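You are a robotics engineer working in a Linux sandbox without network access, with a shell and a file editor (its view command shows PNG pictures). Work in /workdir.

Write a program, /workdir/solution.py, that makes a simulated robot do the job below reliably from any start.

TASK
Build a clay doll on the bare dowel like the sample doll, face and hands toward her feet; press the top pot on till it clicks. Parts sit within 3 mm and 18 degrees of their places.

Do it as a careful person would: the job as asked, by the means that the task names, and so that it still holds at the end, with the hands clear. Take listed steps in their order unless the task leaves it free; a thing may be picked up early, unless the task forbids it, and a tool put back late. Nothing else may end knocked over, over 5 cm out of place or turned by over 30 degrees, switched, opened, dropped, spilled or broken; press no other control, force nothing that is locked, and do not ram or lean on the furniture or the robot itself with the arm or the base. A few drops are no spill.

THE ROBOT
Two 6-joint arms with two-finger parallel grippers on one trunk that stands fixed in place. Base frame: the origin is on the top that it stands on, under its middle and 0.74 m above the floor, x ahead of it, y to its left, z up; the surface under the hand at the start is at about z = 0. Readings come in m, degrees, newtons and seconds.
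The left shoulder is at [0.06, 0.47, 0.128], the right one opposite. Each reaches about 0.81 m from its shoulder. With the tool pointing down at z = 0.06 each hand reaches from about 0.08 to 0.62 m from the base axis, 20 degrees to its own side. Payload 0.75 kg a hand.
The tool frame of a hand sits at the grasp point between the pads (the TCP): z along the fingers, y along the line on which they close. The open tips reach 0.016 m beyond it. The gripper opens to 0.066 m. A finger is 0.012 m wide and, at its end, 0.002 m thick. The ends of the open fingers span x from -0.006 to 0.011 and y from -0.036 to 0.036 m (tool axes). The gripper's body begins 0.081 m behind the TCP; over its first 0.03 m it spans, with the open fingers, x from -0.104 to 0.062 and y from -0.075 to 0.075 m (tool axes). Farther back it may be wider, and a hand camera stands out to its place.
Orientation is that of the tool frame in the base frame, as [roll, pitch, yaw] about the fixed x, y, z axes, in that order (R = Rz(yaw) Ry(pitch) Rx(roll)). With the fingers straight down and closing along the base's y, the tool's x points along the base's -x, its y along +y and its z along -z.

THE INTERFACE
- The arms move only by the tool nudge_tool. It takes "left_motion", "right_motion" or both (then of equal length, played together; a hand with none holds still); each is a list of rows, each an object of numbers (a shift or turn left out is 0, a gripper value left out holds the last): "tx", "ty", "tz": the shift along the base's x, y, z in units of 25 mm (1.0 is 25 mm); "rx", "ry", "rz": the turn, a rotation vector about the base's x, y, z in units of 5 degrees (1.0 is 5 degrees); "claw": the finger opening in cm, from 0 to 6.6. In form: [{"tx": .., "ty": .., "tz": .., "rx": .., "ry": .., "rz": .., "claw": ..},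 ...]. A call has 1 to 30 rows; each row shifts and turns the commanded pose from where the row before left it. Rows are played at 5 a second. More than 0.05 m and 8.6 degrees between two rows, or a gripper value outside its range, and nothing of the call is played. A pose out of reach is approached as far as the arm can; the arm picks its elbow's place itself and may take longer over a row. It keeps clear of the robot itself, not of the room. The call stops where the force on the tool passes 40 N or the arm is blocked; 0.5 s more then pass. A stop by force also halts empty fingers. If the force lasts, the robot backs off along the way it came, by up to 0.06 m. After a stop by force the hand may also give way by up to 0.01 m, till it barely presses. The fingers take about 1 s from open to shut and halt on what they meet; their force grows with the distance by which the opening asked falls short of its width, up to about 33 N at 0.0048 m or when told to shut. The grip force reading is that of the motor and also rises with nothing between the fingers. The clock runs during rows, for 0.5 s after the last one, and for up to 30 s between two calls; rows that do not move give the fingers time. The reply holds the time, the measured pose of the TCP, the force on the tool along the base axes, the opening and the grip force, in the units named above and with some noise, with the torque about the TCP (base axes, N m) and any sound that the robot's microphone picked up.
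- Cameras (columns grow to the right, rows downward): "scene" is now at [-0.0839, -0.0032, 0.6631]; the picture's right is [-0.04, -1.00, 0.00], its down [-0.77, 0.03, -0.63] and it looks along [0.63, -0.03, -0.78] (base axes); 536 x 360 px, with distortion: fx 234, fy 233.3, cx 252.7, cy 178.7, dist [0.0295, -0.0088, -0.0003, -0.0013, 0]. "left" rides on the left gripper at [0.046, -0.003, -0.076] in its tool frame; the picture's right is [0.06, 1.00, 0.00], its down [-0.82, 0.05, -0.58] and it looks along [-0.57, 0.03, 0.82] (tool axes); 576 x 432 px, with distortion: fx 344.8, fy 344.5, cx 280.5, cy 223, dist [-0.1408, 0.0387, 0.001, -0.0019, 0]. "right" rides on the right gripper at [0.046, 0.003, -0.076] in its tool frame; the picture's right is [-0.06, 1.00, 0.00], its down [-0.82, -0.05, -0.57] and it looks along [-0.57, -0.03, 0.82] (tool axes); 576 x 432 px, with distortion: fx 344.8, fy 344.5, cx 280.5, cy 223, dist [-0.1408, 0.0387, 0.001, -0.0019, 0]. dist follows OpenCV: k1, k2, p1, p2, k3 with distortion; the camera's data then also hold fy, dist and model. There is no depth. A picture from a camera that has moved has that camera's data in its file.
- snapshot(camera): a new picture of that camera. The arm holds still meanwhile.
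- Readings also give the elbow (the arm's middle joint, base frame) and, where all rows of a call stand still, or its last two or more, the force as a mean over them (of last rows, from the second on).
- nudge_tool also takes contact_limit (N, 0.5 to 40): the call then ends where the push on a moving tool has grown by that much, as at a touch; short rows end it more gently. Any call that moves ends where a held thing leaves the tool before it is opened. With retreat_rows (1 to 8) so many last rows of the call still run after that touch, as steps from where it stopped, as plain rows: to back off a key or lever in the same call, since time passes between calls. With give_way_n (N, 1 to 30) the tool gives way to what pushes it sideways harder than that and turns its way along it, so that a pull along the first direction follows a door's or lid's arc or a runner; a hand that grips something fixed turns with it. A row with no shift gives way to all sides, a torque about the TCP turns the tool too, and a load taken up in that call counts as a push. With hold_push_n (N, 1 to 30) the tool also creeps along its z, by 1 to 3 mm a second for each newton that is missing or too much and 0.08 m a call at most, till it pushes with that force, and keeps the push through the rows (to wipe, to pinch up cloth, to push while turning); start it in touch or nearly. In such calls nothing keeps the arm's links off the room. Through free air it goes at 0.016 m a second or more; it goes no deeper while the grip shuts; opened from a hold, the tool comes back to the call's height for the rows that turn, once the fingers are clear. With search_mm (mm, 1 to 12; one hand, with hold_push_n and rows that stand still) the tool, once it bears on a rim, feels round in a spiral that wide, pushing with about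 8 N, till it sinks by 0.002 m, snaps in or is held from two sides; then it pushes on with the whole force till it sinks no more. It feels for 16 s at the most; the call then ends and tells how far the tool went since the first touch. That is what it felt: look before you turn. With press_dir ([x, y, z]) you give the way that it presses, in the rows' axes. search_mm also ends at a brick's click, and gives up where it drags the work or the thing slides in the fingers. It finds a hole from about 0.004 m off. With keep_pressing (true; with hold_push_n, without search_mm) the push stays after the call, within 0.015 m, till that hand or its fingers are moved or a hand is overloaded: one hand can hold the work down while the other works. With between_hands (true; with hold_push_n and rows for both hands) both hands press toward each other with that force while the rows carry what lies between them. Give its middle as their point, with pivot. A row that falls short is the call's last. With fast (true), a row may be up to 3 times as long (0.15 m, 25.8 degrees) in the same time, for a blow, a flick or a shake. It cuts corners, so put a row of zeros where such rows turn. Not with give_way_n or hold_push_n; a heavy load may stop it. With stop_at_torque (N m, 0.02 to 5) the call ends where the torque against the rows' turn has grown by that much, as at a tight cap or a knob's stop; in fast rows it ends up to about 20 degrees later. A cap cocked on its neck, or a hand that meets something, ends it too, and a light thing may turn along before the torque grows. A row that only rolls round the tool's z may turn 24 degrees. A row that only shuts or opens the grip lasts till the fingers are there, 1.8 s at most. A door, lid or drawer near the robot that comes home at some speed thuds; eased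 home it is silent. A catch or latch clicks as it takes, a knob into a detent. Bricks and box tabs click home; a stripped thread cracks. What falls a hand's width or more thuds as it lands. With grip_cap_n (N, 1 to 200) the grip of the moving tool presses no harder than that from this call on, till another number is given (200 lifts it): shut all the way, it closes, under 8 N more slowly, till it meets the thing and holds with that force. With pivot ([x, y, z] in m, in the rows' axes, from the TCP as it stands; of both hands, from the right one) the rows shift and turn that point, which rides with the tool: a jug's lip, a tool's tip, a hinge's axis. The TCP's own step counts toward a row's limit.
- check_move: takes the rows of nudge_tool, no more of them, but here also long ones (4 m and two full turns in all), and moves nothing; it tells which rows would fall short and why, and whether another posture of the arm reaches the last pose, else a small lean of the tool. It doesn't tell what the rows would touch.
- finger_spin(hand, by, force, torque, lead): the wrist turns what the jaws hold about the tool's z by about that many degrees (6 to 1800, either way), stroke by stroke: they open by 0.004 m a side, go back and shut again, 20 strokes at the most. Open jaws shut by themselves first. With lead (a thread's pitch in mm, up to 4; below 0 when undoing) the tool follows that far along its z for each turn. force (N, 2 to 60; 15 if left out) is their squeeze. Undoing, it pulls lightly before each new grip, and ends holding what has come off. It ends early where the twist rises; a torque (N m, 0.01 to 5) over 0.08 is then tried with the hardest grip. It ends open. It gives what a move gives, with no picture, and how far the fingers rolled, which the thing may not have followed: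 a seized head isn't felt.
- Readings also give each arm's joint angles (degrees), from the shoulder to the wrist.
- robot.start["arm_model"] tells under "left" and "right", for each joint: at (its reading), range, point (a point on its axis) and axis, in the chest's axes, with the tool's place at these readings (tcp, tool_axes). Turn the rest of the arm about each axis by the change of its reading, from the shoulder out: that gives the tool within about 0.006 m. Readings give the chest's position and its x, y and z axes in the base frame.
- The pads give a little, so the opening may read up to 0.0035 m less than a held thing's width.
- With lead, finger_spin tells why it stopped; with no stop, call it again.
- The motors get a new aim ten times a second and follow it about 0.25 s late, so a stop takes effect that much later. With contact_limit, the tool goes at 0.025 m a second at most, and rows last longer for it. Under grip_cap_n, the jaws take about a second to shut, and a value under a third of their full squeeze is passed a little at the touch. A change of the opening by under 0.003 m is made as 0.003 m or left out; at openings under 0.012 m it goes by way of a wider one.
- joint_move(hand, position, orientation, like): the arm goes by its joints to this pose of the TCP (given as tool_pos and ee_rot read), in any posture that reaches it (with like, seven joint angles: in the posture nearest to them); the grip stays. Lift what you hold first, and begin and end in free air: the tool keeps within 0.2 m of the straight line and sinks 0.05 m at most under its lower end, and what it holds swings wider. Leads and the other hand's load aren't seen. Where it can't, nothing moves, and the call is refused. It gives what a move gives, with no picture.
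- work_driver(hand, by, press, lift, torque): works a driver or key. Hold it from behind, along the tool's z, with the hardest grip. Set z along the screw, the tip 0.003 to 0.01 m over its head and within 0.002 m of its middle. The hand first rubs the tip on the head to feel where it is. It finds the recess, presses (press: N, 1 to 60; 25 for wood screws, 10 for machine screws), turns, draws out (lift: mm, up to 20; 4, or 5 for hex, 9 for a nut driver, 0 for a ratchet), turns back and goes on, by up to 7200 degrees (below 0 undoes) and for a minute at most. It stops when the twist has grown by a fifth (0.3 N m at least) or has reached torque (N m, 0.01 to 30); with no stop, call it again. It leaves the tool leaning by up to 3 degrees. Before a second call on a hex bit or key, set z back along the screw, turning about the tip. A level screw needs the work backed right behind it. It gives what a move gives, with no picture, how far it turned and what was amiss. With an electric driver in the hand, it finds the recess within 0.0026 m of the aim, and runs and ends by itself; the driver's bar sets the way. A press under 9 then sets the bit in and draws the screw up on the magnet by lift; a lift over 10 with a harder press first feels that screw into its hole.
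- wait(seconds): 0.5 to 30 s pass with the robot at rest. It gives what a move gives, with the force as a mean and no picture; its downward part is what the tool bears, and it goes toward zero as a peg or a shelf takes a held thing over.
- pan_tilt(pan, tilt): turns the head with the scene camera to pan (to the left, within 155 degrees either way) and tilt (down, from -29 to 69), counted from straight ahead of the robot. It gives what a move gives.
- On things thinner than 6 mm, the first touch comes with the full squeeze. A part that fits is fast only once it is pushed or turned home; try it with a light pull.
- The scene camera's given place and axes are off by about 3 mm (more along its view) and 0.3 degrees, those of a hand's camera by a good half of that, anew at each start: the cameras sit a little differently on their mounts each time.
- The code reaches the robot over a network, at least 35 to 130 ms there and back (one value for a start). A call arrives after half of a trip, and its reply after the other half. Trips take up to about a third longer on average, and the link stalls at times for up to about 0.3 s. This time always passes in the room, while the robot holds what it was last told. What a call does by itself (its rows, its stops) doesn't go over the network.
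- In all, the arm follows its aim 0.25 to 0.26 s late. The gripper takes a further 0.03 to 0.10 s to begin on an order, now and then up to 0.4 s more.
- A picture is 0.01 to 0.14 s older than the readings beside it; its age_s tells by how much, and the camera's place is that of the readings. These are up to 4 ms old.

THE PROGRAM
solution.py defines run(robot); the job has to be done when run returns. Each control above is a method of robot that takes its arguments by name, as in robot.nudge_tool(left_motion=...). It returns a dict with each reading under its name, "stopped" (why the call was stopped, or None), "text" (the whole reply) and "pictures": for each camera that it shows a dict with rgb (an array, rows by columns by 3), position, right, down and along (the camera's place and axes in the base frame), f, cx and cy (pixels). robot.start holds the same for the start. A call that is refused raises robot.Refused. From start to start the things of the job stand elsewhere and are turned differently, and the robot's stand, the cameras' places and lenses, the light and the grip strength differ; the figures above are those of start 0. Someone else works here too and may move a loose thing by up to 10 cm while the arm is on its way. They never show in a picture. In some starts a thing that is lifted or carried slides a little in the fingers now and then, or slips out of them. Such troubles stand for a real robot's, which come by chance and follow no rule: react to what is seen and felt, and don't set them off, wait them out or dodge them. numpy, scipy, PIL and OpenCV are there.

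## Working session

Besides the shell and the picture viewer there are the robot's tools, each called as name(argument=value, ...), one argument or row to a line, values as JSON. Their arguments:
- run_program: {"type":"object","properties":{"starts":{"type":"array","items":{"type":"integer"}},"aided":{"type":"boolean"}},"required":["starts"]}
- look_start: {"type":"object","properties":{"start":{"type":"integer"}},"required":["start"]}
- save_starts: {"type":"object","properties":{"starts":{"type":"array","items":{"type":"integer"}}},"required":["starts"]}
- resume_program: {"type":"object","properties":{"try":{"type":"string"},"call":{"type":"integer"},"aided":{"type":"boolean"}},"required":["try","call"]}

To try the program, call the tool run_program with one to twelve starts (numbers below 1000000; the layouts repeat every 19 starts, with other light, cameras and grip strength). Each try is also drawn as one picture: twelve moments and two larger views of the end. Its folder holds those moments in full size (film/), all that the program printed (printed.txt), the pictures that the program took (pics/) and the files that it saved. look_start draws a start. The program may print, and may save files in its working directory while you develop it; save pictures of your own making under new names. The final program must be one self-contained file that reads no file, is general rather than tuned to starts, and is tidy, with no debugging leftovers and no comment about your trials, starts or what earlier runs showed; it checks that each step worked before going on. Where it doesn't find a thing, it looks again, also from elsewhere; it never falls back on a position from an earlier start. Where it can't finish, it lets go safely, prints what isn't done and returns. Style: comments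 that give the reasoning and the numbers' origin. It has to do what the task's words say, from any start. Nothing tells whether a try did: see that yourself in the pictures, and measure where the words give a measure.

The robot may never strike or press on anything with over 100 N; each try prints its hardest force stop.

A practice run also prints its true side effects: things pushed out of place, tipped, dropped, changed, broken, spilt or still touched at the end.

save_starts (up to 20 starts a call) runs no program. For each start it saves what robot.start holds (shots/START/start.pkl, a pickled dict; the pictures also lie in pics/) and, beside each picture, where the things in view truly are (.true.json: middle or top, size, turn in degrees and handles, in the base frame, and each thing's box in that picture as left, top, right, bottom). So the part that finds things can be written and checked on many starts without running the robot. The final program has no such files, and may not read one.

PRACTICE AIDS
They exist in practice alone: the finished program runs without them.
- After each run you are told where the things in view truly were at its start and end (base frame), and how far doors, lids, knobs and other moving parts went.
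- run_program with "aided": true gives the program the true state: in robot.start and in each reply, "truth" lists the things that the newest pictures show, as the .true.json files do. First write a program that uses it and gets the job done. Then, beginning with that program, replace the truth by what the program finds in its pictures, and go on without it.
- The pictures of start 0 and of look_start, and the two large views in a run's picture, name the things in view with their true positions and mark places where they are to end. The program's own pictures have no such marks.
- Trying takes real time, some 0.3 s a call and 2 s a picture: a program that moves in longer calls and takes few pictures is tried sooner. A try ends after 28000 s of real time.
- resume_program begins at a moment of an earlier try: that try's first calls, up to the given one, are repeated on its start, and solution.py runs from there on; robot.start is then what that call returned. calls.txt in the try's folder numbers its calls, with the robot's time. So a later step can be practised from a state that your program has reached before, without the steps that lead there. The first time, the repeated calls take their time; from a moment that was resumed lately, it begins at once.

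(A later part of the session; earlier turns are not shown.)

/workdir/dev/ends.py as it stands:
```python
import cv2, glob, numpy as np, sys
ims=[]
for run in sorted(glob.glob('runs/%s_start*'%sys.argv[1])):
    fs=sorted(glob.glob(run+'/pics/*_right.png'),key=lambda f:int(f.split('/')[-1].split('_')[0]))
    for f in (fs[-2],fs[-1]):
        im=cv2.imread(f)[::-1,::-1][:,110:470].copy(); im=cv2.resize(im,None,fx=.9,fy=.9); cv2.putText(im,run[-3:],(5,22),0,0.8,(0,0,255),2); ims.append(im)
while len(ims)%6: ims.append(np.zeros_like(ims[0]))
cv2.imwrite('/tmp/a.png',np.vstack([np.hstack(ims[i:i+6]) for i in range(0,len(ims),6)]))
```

View /tmp/a.png

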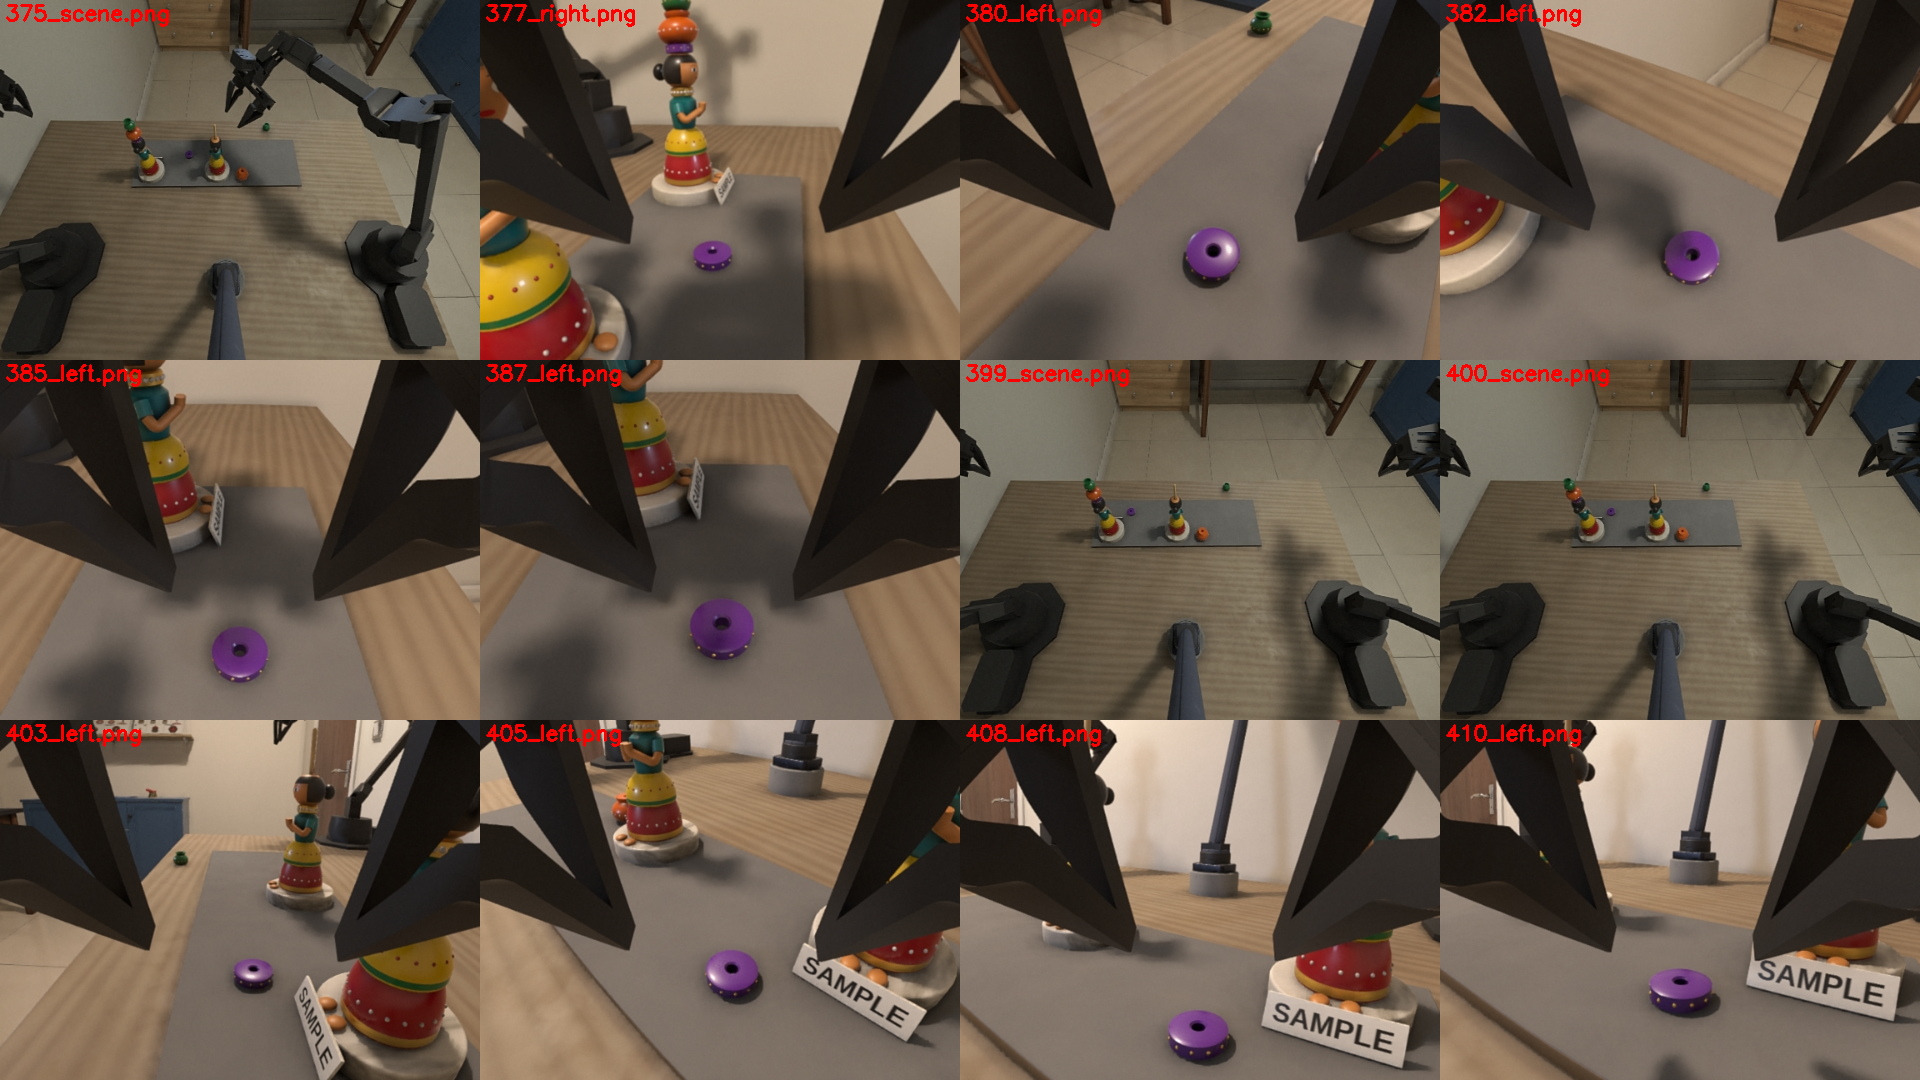

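```bash
cd /workdir && wc -l src/* | tail -14; grep -n -i -E "start [0-9]|trial run|debug|TODO|imwrite|open\(|pickle|truth|earlier run" solution.py; grep -n "print(" solution.py; grep -n -i -E "#.*(start|run|tri(al|ed))" solution.py; cmp solution.py runs/038_start124/solution.py && echo same
```

```text
    17 src/0_doc.txt
   113 src/a_geometry.py
   146 src/b_shapes.py
   278 src/c_vision.py
   272 src/d_arm.py
   322 src/e_bench.py
   257 src/f_find.py
   206 src/g_plan.py
   262 src/h_build.py
   142 src/i_job.py
    12 src/z_run.py
  2027 total
1972:                print(f"Trying again, since {trouble}.")
1998:        print("The doll is built, and the top pot has clicked.")
2000:        print(f"Stopped, since {reason}. Not in place: {', '.join(ORDER[builder.stacked:])}.")
102:# Link lengths and joint ranges are those of robot.start["arm_model"], with the ranges drawn in
393:        if piece.normals is None:           # solids of one colour run into each other without an edge
839:TABLE_END = 0.17                            # the table runs on at least this far from the board's middle
1816:        arm.grip((17.5 if name == TOP else 13) * MM)    # on the small pot's rim, which runs from 7.5 to 10.5 mm out
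same
```

run_program(
  starts=[136,137,138,139,140,141,142,2010,3007,40015,500017,777777],
)

```text
start 136: the program ran to its end; ended at 711 s after 487 calls; force stops 0; side effects: none; picture: runs/039_start136/film.png
truly, at the start (base frame, m): doll skirt middle [0.106, -0.061, 0.017], turned -78.0 degrees; doll frill middle [0.279, -0.139, 0.023], turned 156.0 degrees; doll bodice middle [0.077, -0.165, 0.018], turned -180.0 degrees; doll necklace middle [0.348, -0.011, 0.014], turned 148.0 degrees; doll head middle [0.263, -0.218, 0.027], turned -47.0 degrees; pot pad middle [0.14, -0.188, 0.005], turned 126.0 degrees; large water pot middle [0.355, -0.126, 0.025], turned 159.0 degrees; small water pot middle [0.415, -0.282, 0.013], turned -70.0 degrees; sample doll middle [0.237, 0.215, 0.122], turned 90.0 degrees
truly, at the end (base frame, m): doll skirt middle [0.233, -0.024, 0.042], turned 167.0 degrees; doll frill middle [0.233, -0.024, 0.073], turned -82.0 degrees; doll bodice middle [0.239, -0.023, 0.105], turned 87.0 degrees; doll head middle [0.227, -0.023, 0.15], turned 90.0 degrees; pot pad middle [0.233, -0.023, 0.172], turned 14.0 degrees; large water pot middle [0.233, -0.024, 0.193], turned 76.0 degrees; small water pot middle [0.233, -0.024, 0.222], turned 28.0 degrees; sample doll middle [0.237, 0.215, 0.122], turned 90.0 degrees
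The doll is built, and the top pot has clicked.

start 137: the program ran to its end; ended at 759 s after 543 calls; force stops 0; side effects: none; picture: runs/039_start137/film.png
truly, at the start (base frame, m): doll skirt middle [0.259, -0.165, 0.022], turned 62.0 degrees; doll frill middle [0.527, -0.116, 0.014], turned 168.0 degrees; doll bodice middle [0.407, -0.151, 0.027], turned 32.0 degrees; doll necklace middle [0.292, -0.073, 0.014], turned 135.0 degrees; doll head middle [0.228, 0.062, 0.018], turned 130.0 degrees; pot pad middle [0.525, -0.187, 0.005], turned -138.0 degrees; large water pot middle [0.361, -0.063, 0.025], turned -93.0 degrees; small water pot middle [0.165, -0.152, 0.013], turned 104.0 degrees; doll stand middle [0.335, 0.03, 0.115], turned 90.0 degrees; sample doll middle [0.338, 0.265, 0.122], turned 90.0 degrees; narrow project board middle [0.375, 0.03, 0.005], turned 90.0 degrees
truly, at the end (base frame, m): doll skirt middle [0.337, 0.03, 0.042], turned -55.0 degrees; doll frill middle [0.336, 0.03, 0.073], turned 90.0 degrees; doll bodice middle [0.342, 0.03, 0.105], turned 90.0 degrees; doll necklace middle [0.336, 0.03, 0.127], turned -170.0 degrees; doll head middle [0.33, 0.03, 0.15], turned 90.0 degrees; pot pad middle [0.336, 0.03, 0.172], turned -166.0 degrees; large water pot middle [0.337, 0.03, 0.193], turned -120.0 degrees; small water pot middle [0.337, 0.03, 0.222], turned 52.0 degrees; sample doll middle [0.337, 0.265, 0.122], turned 90.0 degrees
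The doll is built, and the top pot has clicked.

start 138: the program ran to its end; ended at 829 s after 522 calls; force stops 0; side effects: none; picture: runs/039_start138/film.png
truly, at the start (base frame, m): doll skirt middle [0.327, 0.08, 0.025], turned -169.0 degrees; doll frill middle [0.042, 0.123, 0.014], turned -150.0 degrees; doll bodice middle [0.285, -0.251, 0.027], turned -145.0 degrees; doll necklace middle [0.275, -0.07, 0.014], turned 90.0 degrees; doll head middle [0.305, 0.187, 0.027], turned 51.0 degrees; pot pad middle [0.37, -0.009, 0.005], turned -117.0 degrees; large water pot middle [0.18, -0.07, 0.025], turned 90.0 degrees; small water pot middle [0.212, -0.132, 0.022], turned -7.0 degrees; sample doll middle [0.188, 0.265, 0.122], turned 90.0 degrees; narrow project board middle [0.225, 0.03, 0.005], turned 90.0 degrees; doll stand middle [0.185, 0.03, 0.115], turned 90.0 degrees
truly, at the end (base frame, m): doll skirt middle [0.183, 0.028, 0.042], turned -49.0 degrees; doll frill middle [0.183, 0.028, 0.073], turned -168.0 degrees; doll bodice middle [0.189, 0.028, 0.105], turned 88.0 degrees; doll necklace middle [0.183, 0.028, 0.127], turned -11.0 degrees; doll head middle [0.177, 0.028, 0.15], turned 91.0 degrees; pot pad middle [0.183, 0.028, 0.172], turned -39.0 degrees; large water pot middle [0.184, 0.028, 0.193], turned 33.0 degrees; small water pot middle [0.184, 0.028, 0.222], turned -128.0 degrees; sample doll middle [0.187, 0.265, 0.122], turned 90.0 degrees
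The doll is built, and the top pot has clicked.

start 139: the program ran to its end; ended at 967 s after 678 calls; force stops 0; side effects: none; picture: runs/039_start139/film.png
truly, at the start (base frame, m): doll skirt middle [0.242, -0.253, 0.017], turned 13.0 degrees; doll frill middle [0.46, 0.204, 0.023], turned -123.0 degrees; doll bodice middle [0.499, -0.206, 0.02], turned -54.0 degrees; doll necklace middle [0.427, 0.0, 0.014], turned -74.0 degrees; doll head middle [0.5, -0.095, 0.018], turned -15.0 degrees; pot pad middle [0.521, -0.01, 0.005], turned 102.0 degrees; large water pot middle [0.351, -0.074, 0.025], turned -53.0 degrees; small water pot middle [0.346, -0.218, 0.022], turned -2.0 degrees; doll stand middle [0.335, 0.03, 0.115], turned 90.0 degrees; narrow project board middle [0.375, 0.03, 0.005], turned 90.0 degrees; sample doll middle [0.338, 0.265, 0.122], turned 90.0 degrees
truly, at the end (base frame, m): doll skirt middle [0.336, 0.031, 0.042], turned 60.0 degrees; doll frill middle [0.336, 0.031, 0.073], turned -15.0 degrees; doll bodice middle [0.342, 0.032, 0.105], turned 91.0 degrees; doll head middle [0.329, 0.031, 0.15], turned 91.0 degrees; pot pad middle [0.336, 0.031, 0.172], turned 166.0 degrees; large water pot middle [0.336, 0.031, 0.193], turned -7.0 degrees; small water pot middle [0.336, 0.031, 0.222], turned -108.0 degrees; sample doll middle [0.338, 0.265, 0.122], turned 90.0 degrees
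The doll is built, and the top pot has clicked.

start 140: the program ran to its end; ended at 858 s after 574 calls; force stops 0; side effects: none; picture: runs/039_start140/film.png
truly, at the start (base frame, m): doll skirt middle [0.386, -0.142, 0.023], turned 89.0 degrees; doll frill middle [0.119, 0.025, 0.014], turned 52.0 degrees; doll bodice middle [0.314, -0.238, 0.027], turned 131.0 degrees; doll necklace middle [0.34, -0.041, 0.014], turned -161.0 degrees; doll head middle [0.407, 0.112, 0.018], turned -69.0 degrees; pot pad middle [0.116, -0.124, 0.005], turned 6.0 degrees; large water pot middle [0.23, -0.07, 0.025], turned 90.0 degrees; small water pot middle [0.248, -0.14, 0.022], turned 5.0 degrees; doll stand middle [0.235, 0.03, 0.115], turned 90.0 degrees; narrow project board middle [0.275, 0.03, 0.005], turned 90.0 degrees; sample doll middle [0.238, 0.265, 0.122], turned 90.0 degrees
truly, at the end (base frame, m): doll skirt middle [0.238, 0.03, 0.042], turned 153.0 degrees; doll frill middle [0.237, 0.029, 0.073], turned 57.0 degrees; doll bodice middle [0.243, 0.029, 0.105], turned 88.0 degrees; doll necklace middle [0.237, 0.029, 0.127], turned 132.0 degrees; doll head middle [0.231, 0.029, 0.15], turned 92.0 degrees; pot pad middle [0.237, 0.029, 0.172], turned 81.0 degrees; large water pot middle [0.238, 0.03, 0.193], turned 60.0 degrees; small water pot middle [0.238, 0.03, 0.222], turned -112.0 degrees; sample doll middle [0.238, 0.265, 0.122], turned 90.0 degrees
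The doll is built, and the top pot has clicked.

start 141: the program ran to its end; ended at 960 s after 592 calls; force stops 0; side effects: none; picture: runs/039_start141/film.png
truly, at the start (base frame, m): doll skirt middle [0.134, -0.14, 0.026], turned -173.0 degrees; doll frill middle [0.362, 0.112, 0.014], turned 47.0 degrees; doll bodice middle [0.022, -0.157, 0.018], turned -57.0 degrees; doll necklace middle [0.294, -0.05, 0.014], turned 180.0 degrees; doll head middle [0.253, 0.119, 0.027], turned -98.0 degrees; pot pad middle [0.373, -0.042, 0.005], turned -138.0 degrees; large water pot middle [0.085, 0.015, 0.016], turned -102.0 degrees; small water pot middle [0.251, -0.243, 0.022], turned 20.0 degrees; narrow project board middle [0.225, 0.03, 0.005], turned 90.0 degrees; doll stand middle [0.185, 0.03, 0.115], turned 90.0 degrees; sample doll middle [0.188, 0.265, 0.122], turned 90.0 degrees
truly, at the end (base frame, m): doll skirt middle [0.179, 0.031, 0.042], turned 47.0 degrees; doll frill middle [0.18, 0.03, 0.073], turned -29.0 degrees; doll bodice middle [0.186, 0.03, 0.105], turned 92.0 degrees; doll necklace middle [0.18, 0.03, 0.127], turned -139.0 degrees; doll head middle [0.173, 0.029, 0.15], turned 95.0 degrees; large water pot middle [0.18, 0.03, 0.193], turned -36.0 degrees; small water pot middle [0.18, 0.03, 0.222], turned 173.0 degrees; sample doll middle [0.187, 0.265, 0.122], turned 90.0 degrees
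Trying again, since no free way for the right arm.
The doll is built, and the top pot has clicked.

start 142: the program ran to its end; ended at 884 s after 582 calls; force stops 0; side effects: none; picture: runs/039_start142/film.png
truly, at the start (base frame, m): doll skirt middle [0.117, -0.076, 0.017], turned 73.0 degrees; doll frill middle [0.432, -0.132, 0.02], turned -171.0 degrees; doll bodice middle [0.196, -0.017, 0.018], turned 91.0 degrees; doll necklace middle [0.366, -0.079, 0.014], turned 37.0 degrees; doll head middle [0.463, 0.15, 0.018], turned 43.0 degrees; pot pad middle [0.455, 0.033, 0.005], turned 21.0 degrees; large water pot middle [0.28, -0.07, 0.025], turned 90.0 degrees; small water pot middle [0.414, -0.213, 0.022], turned 92.0 degrees; sample doll middle [0.288, 0.265, 0.122], turned 90.0 degrees; doll stand middle [0.285, 0.03, 0.115], turned 90.0 degrees; narrow project board middle [0.325, 0.03, 0.005], turned 90.0 degrees
truly, at the end (base frame, m): doll skirt middle [0.284, 0.03, 0.042], turned -80.0 degrees; doll frill middle [0.285, 0.03, 0.073], turned -46.0 degrees; doll bodice middle [0.291, 0.03, 0.105], turned 89.0 degrees; doll head middle [0.278, 0.03, 0.15], turned 86.0 degrees; pot pad middle [0.285, 0.03, 0.172], turned 24.0 degrees; large water pot middle [0.285, 0.031, 0.193], turned 137.0 degrees; small water pot middle [0.285, 0.03, 0.222], turned -14.0 degrees; sample doll middle [0.287, 0.265, 0.122], turned 90.0 degrees
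Trying again, since the fingers missed the pad.
The doll is built, and the top pot has clicked.

start 2010: the program ran to its end; ended at 831 s after 568 calls; force stops 0; side effects: none; picture: runs/039_start2010/film.png
truly, at the start (base frame, m): doll skirt middle [0.256, -0.163, 0.026], turned 72.0 degrees; doll frill middle [0.168, -0.03, 0.014], turned 171.0 degrees; doll bodice middle [0.345, -0.187, 0.027], turned -69.0 degrees; doll necklace middle [0.377, -0.032, 0.014], turned 78.0 degrees; doll head middle [0.463, 0.101, 0.018], turned -48.0 degrees; pot pad middle [0.454, -0.125, 0.005], turned 111.0 degrees; large water pot middle [0.28, -0.07, 0.025], turned 90.0 degrees; small water pot middle [0.483, 0.006, 0.013], turned 97.0 degrees; doll stand middle [0.285, 0.03, 0.115], turned 90.0 degrees; narrow project board middle [0.325, 0.03, 0.005], turned 90.0 degrees; sample doll middle [0.288, 0.265, 0.122], turned 90.0 degrees
truly, at the end (base frame, m): doll skirt middle [0.286, 0.032, 0.042], turned 98.0 degrees; doll frill middle [0.286, 0.031, 0.073], turned 153.0 degrees; doll bodice middle [0.293, 0.032, 0.105], turned 95.0 degrees; doll head middle [0.279, 0.031, 0.15], turned 92.0 degrees; large water pot middle [0.286, 0.031, 0.193], turned 141.0 degrees; small water pot middle [0.286, 0.031, 0.222], turned 152.0 degrees; sample doll middle [0.288, 0.265, 0.122], turned 90.0 degrees
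The doll is built, and the top pot has clicked.

start 3007: the program ran to its end; ended at 941 s after 587 calls; force stops 0; side effects: none; picture: runs/039_start3007/film.png
truly, at the start (base frame, m): doll skirt middle [0.327, 0.08, 0.025], turned -169.0 degrees; doll frill middle [0.042, 0.123, 0.014], turned -150.0 degrees; doll bodice middle [0.285, -0.251, 0.027], turned -145.0 degrees; doll necklace middle [0.275, -0.07, 0.014], turned 90.0 degrees; doll head middle [0.305, 0.187, 0.027], turned 51.0 degrees; pot pad middle [0.37, -0.009, 0.005], turned -117.0 degrees; large water pot middle [0.18, -0.07, 0.025], turned 90.0 degrees; small water pot middle [0.212, -0.132, 0.022], turned -7.0 degrees; narrow project board middle [0.225, 0.03, 0.005], turned 90.0 degrees; doll stand middle [0.185, 0.03, 0.115], turned 90.0 degrees; sample doll middle [0.188, 0.265, 0.122], turned 90.0 degrees
truly, at the end (base frame, m): doll skirt middle [0.186, 0.029, 0.042], turned -43.0 degrees; doll frill middle [0.186, 0.028, 0.073], turned -123.0 degrees; doll bodice middle [0.192, 0.028, 0.105], turned 89.0 degrees; doll head middle [0.18, 0.028, 0.15], turned 91.0 degrees; pot pad middle [0.185, 0.029, 0.172], turned -33.0 degrees; large water pot middle [0.186, 0.029, 0.193], turned 36.0 degrees; small water pot middle [0.186, 0.029, 0.222], turned -64.0 degrees; sample doll middle [0.188, 0.265, 0.122], turned 90.0 degrees
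The doll is built, and the top pot has clicked.

start 40015: the program ran to its end; ended at 801 s after 537 calls; force stops 0; side effects: none; picture: runs/039_start40015/film.png
truly, at the start (base frame, m): doll skirt middle [0.397, -0.115, 0.022], turned 69.0 degrees; doll frill middle [0.357, 0.232, 0.023], turned 121.0 degrees; doll bodice middle [0.365, -0.199, 0.027], turned 116.0 degrees; doll necklace middle [0.155, 0.007, 0.005], turned -85.0 degrees; doll head middle [0.262, 0.128, 0.027], turned 33.0 degrees; pot pad middle [0.405, 0.042, 0.005], turned -69.0 degrees; large water pot middle [0.343, 0.008, 0.025], turned -77.0 degrees; small water pot middle [0.086, -0.277, 0.013], turned -113.0 degrees; sample doll middle [0.238, 0.265, 0.122], turned 90.0 degrees; doll stand middle [0.235, 0.03, 0.115], turned 90.0 degrees; narrow project board middle [0.275, 0.03, 0.005], turned 90.0 degrees
truly, at the end (base frame, m): doll skirt middle [0.236, 0.028, 0.042], turned 109.0 degrees; doll frill middle [0.235, 0.028, 0.073], turned -127.0 degrees; doll bodice middle [0.241, 0.028, 0.105], turned 87.0 degrees; doll necklace middle [0.235, 0.028, 0.127], turned -34.0 degrees; doll head middle [0.229, 0.028, 0.15], turned 86.0 degrees; large water pot middle [0.235, 0.028, 0.193], turned -97.0 degrees; small water pot middle [0.235, 0.028, 0.222], turned 143.0 degrees; sample doll middle [0.238, 0.265, 0.122], turned 90.0 degrees
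The doll is built, and the top pot has clicked.

start 500017: the program ran to its end; ended at 733 s after 508 calls; force stops 0; side effects: none; picture: runs/039_start500017/film.png
truly, at the start (base frame, m): doll skirt middle [0.161, -0.16, 0.022], turned -74.0 degrees; doll frill middle [0.418, -0.036, 0.014], turned 33.0 degrees; doll bodice middle [0.36, -0.321, 0.027], turned -33.0 degrees; doll necklace middle [0.158, -0.088, 0.005], turned 50.0 degrees; doll head middle [0.43, 0.155, 0.018], turned 3.0 degrees; pot pad middle [0.418, -0.154, 0.005], turned 114.0 degrees; large water pot middle [0.268, -0.109, 0.025], turned 146.0 degrees; small water pot middle [0.089, -0.213, 0.013], turned 136.0 degrees; doll stand middle [0.235, -0.02, 0.115], turned 90.0 degrees; narrow project board middle [0.275, -0.02, 0.005], turned 90.0 degrees; sample doll middle [0.238, 0.215, 0.122], turned 90.0 degrees
truly, at the end (base frame, m): doll skirt middle [0.237, -0.018, 0.042], turned 163.0 degrees; doll frill middle [0.236, -0.019, 0.073], turned -69.0 degrees; doll bodice middle [0.242, -0.019, 0.105], turned 93.0 degrees; doll head middle [0.23, -0.019, 0.15], turned 92.0 degrees; pot pad middle [0.236, -0.019, 0.172], turned -148.0 degrees; large water pot middle [0.237, -0.018, 0.193], turned 116.0 degrees; small water pot middle [0.237, -0.019, 0.222], turned -12.0 degrees; sample doll middle [0.238, 0.215, 0.122], turned 90.0 degrees
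The doll is built, and the top pot has clicked.

start 777777: the program ran to its end; ended at 760 s after 497 calls; force stops 0; side effects: none; picture: runs/039_start777777/film.png
truly, at the start (base frame, m): doll skirt middle [0.372, -0.257, 0.017], turned -21.0 degrees; doll frill middle [0.201, 0.066, 0.023], turned 65.0 degrees; doll bodice middle [0.145, -0.266, 0.027], turned -113.0 degrees; doll necklace middle [0.106, -0.059, 0.005], turned 113.0 degrees; doll head middle [0.306, -0.059, 0.027], turned 135.0 degrees; pot pad middle [0.246, -0.215, 0.014], turned -32.0 degrees; large water pot middle [0.164, -0.16, 0.025], turned 33.0 degrees; small water pot middle [0.131, -0.357, 0.022], turned -106.0 degrees; sample doll middle [0.188, 0.165, 0.122], turned 90.0 degrees; narrow project board middle [0.225, -0.07, 0.005], turned 90.0 degrees; doll stand middle [0.185, -0.07, 0.115], turned 90.0 degrees
truly, at the end (base frame, m): doll skirt middle [0.179, -0.069, 0.042], turned -22.0 degrees; doll frill middle [0.179, -0.069, 0.073], turned -48.0 degrees; doll bodice middle [0.185, -0.068, 0.105], turned 94.0 degrees; doll head middle [0.173, -0.069, 0.15], turned 99.0 degrees; large water pot middle [0.179, -0.069, 0.193], turned 56.0 degrees; small water pot middle [0.179, -0.069, 0.222], turned 65.0 degrees; sample doll middle [0.187, 0.165, 0.122], turned 90.0 degrees
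The doll is built, and the top pot has clicked.
```

```bash
cd /workdir && cmp solution.py runs/039_start777777/solution.py && cmp solution.py runs/038_start124/solution.py && echo "same file as in both batches"; sed -i 's/run\[-3:\]/run.split("start")[1]/' dev/ends.py; python3 dev/ends.py 039; grep -H "" runs/03[89]_start*/printed.txt | grep -v "is built"
```

```text
same file as in both batches
runs/038_start127/printed.txt:Trying again, since the frill is no longer where it was.
runs/038_start133/printed.txt:Trying again, since the fingers missed the pad.
runs/039_start141/printed.txt:Trying again, since no free way for the right arm.
runs/039_start142/printed.txt:Trying again, since the fingers missed the pad.
```

View /tmp/a.png

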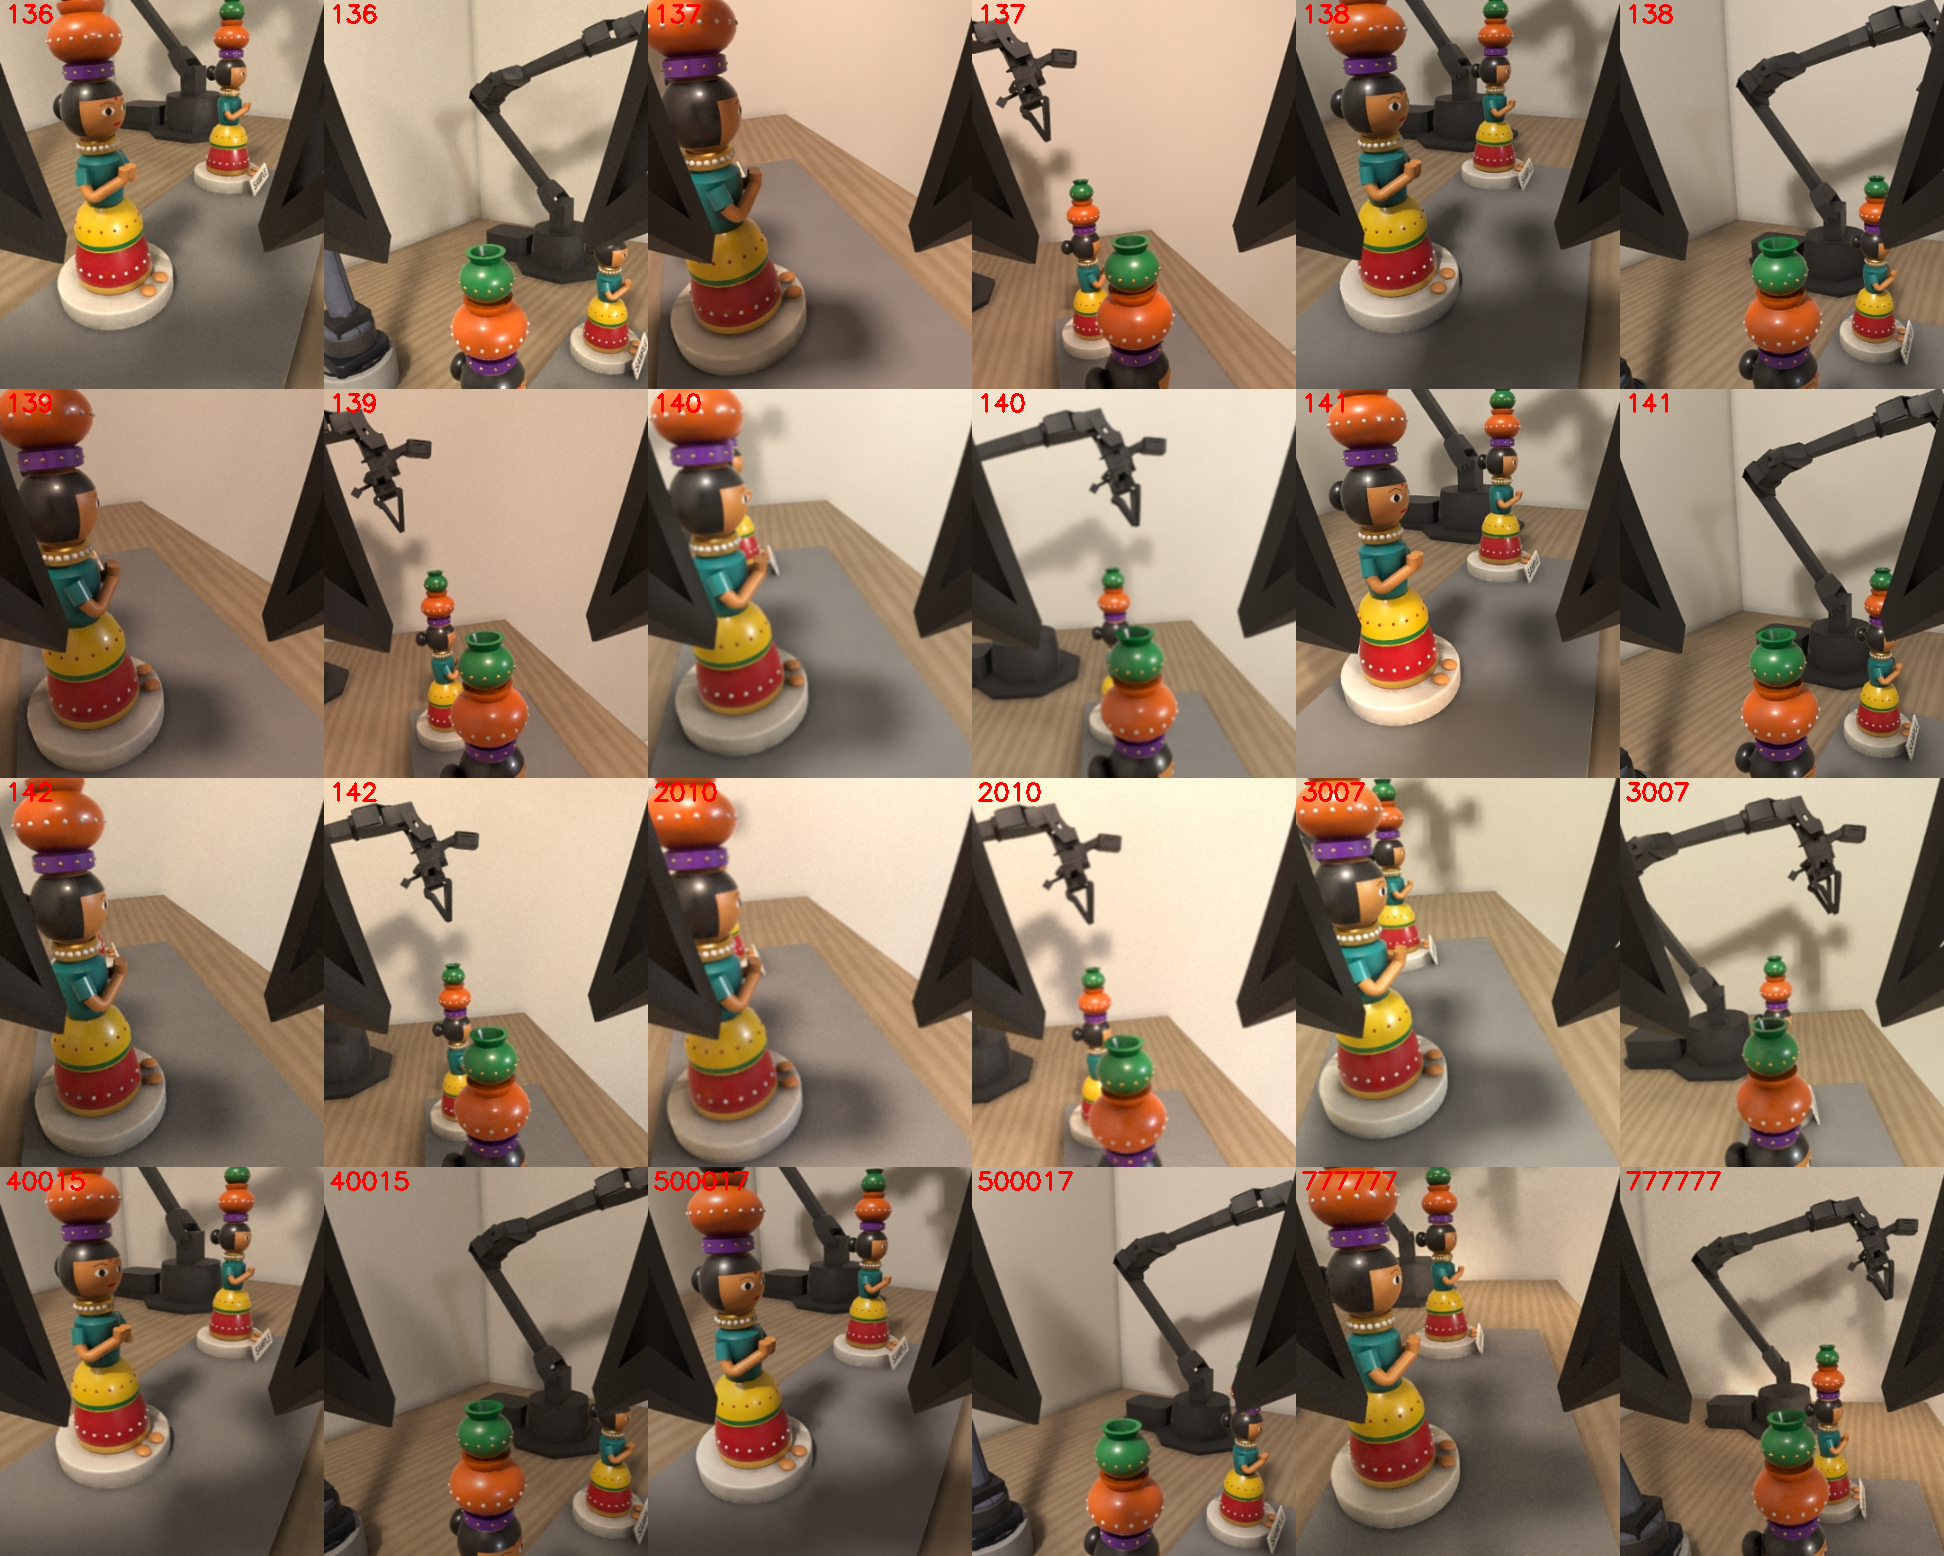

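```bash
cd /workdir && python3 - <<'E'
import cv2, glob, numpy as np
fs=sorted(glob.glob('runs/039_start142/pics/*.png'),key=lambda f:int(f.split('/')[-1].split('_')[0]))
i=next(i for i in range(3,len(fs)-1) if 'scene' in fs[i] and 'scene' in fs[i+1])
ims=[]
for f in fs[i-5:i+7]:
    im=cv2.imread(f); im=im if 'scene' in f else im[::-1,::-1]
    im=cv2.resize(im,(480,360)); cv2.putText(im,f.split('/')[-1],(5,20),0,0.7,(0,0,255),2); ims.append(im)
cv2.imwrite('/tmp/a.png',np.vstack([np.hstack(ims[i:i+4]) for i in range(0,len(ims),4)]))
E
```

```text
(no output)
```

View /tmp/a.png

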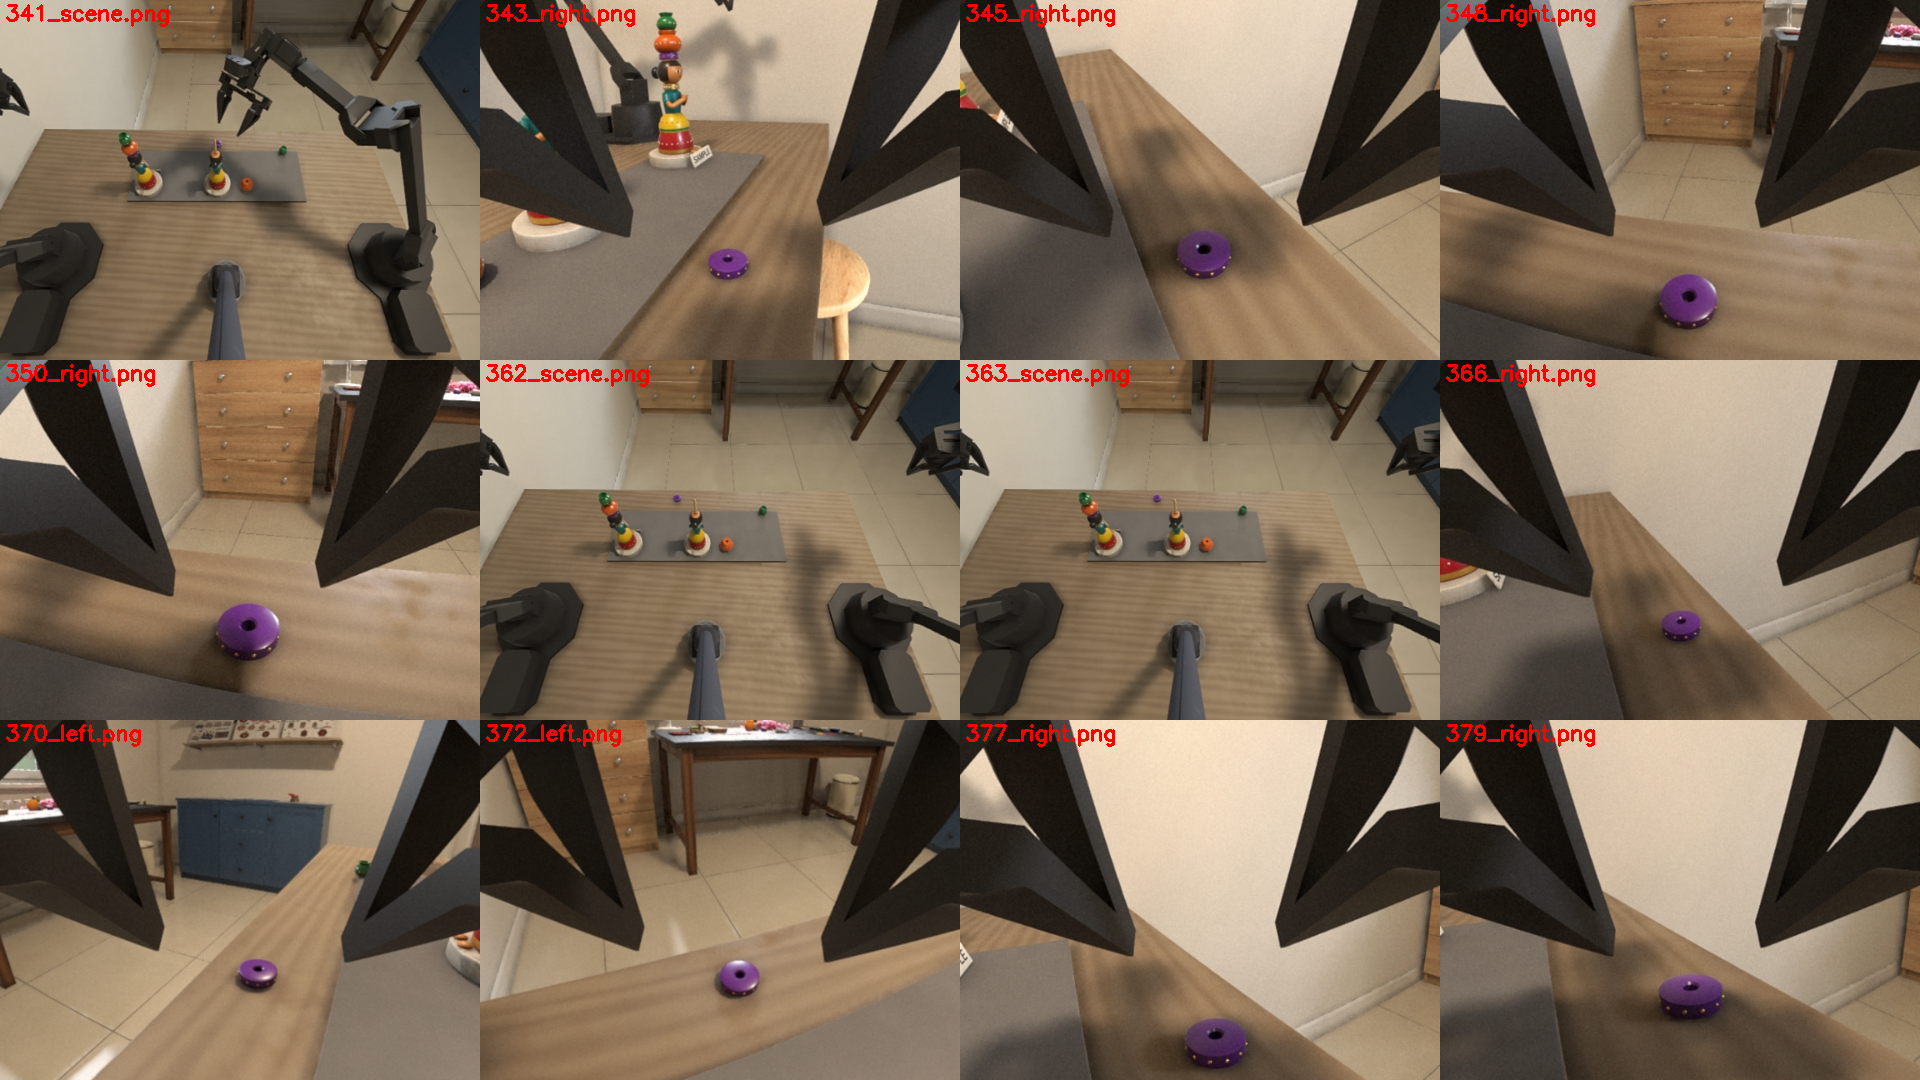

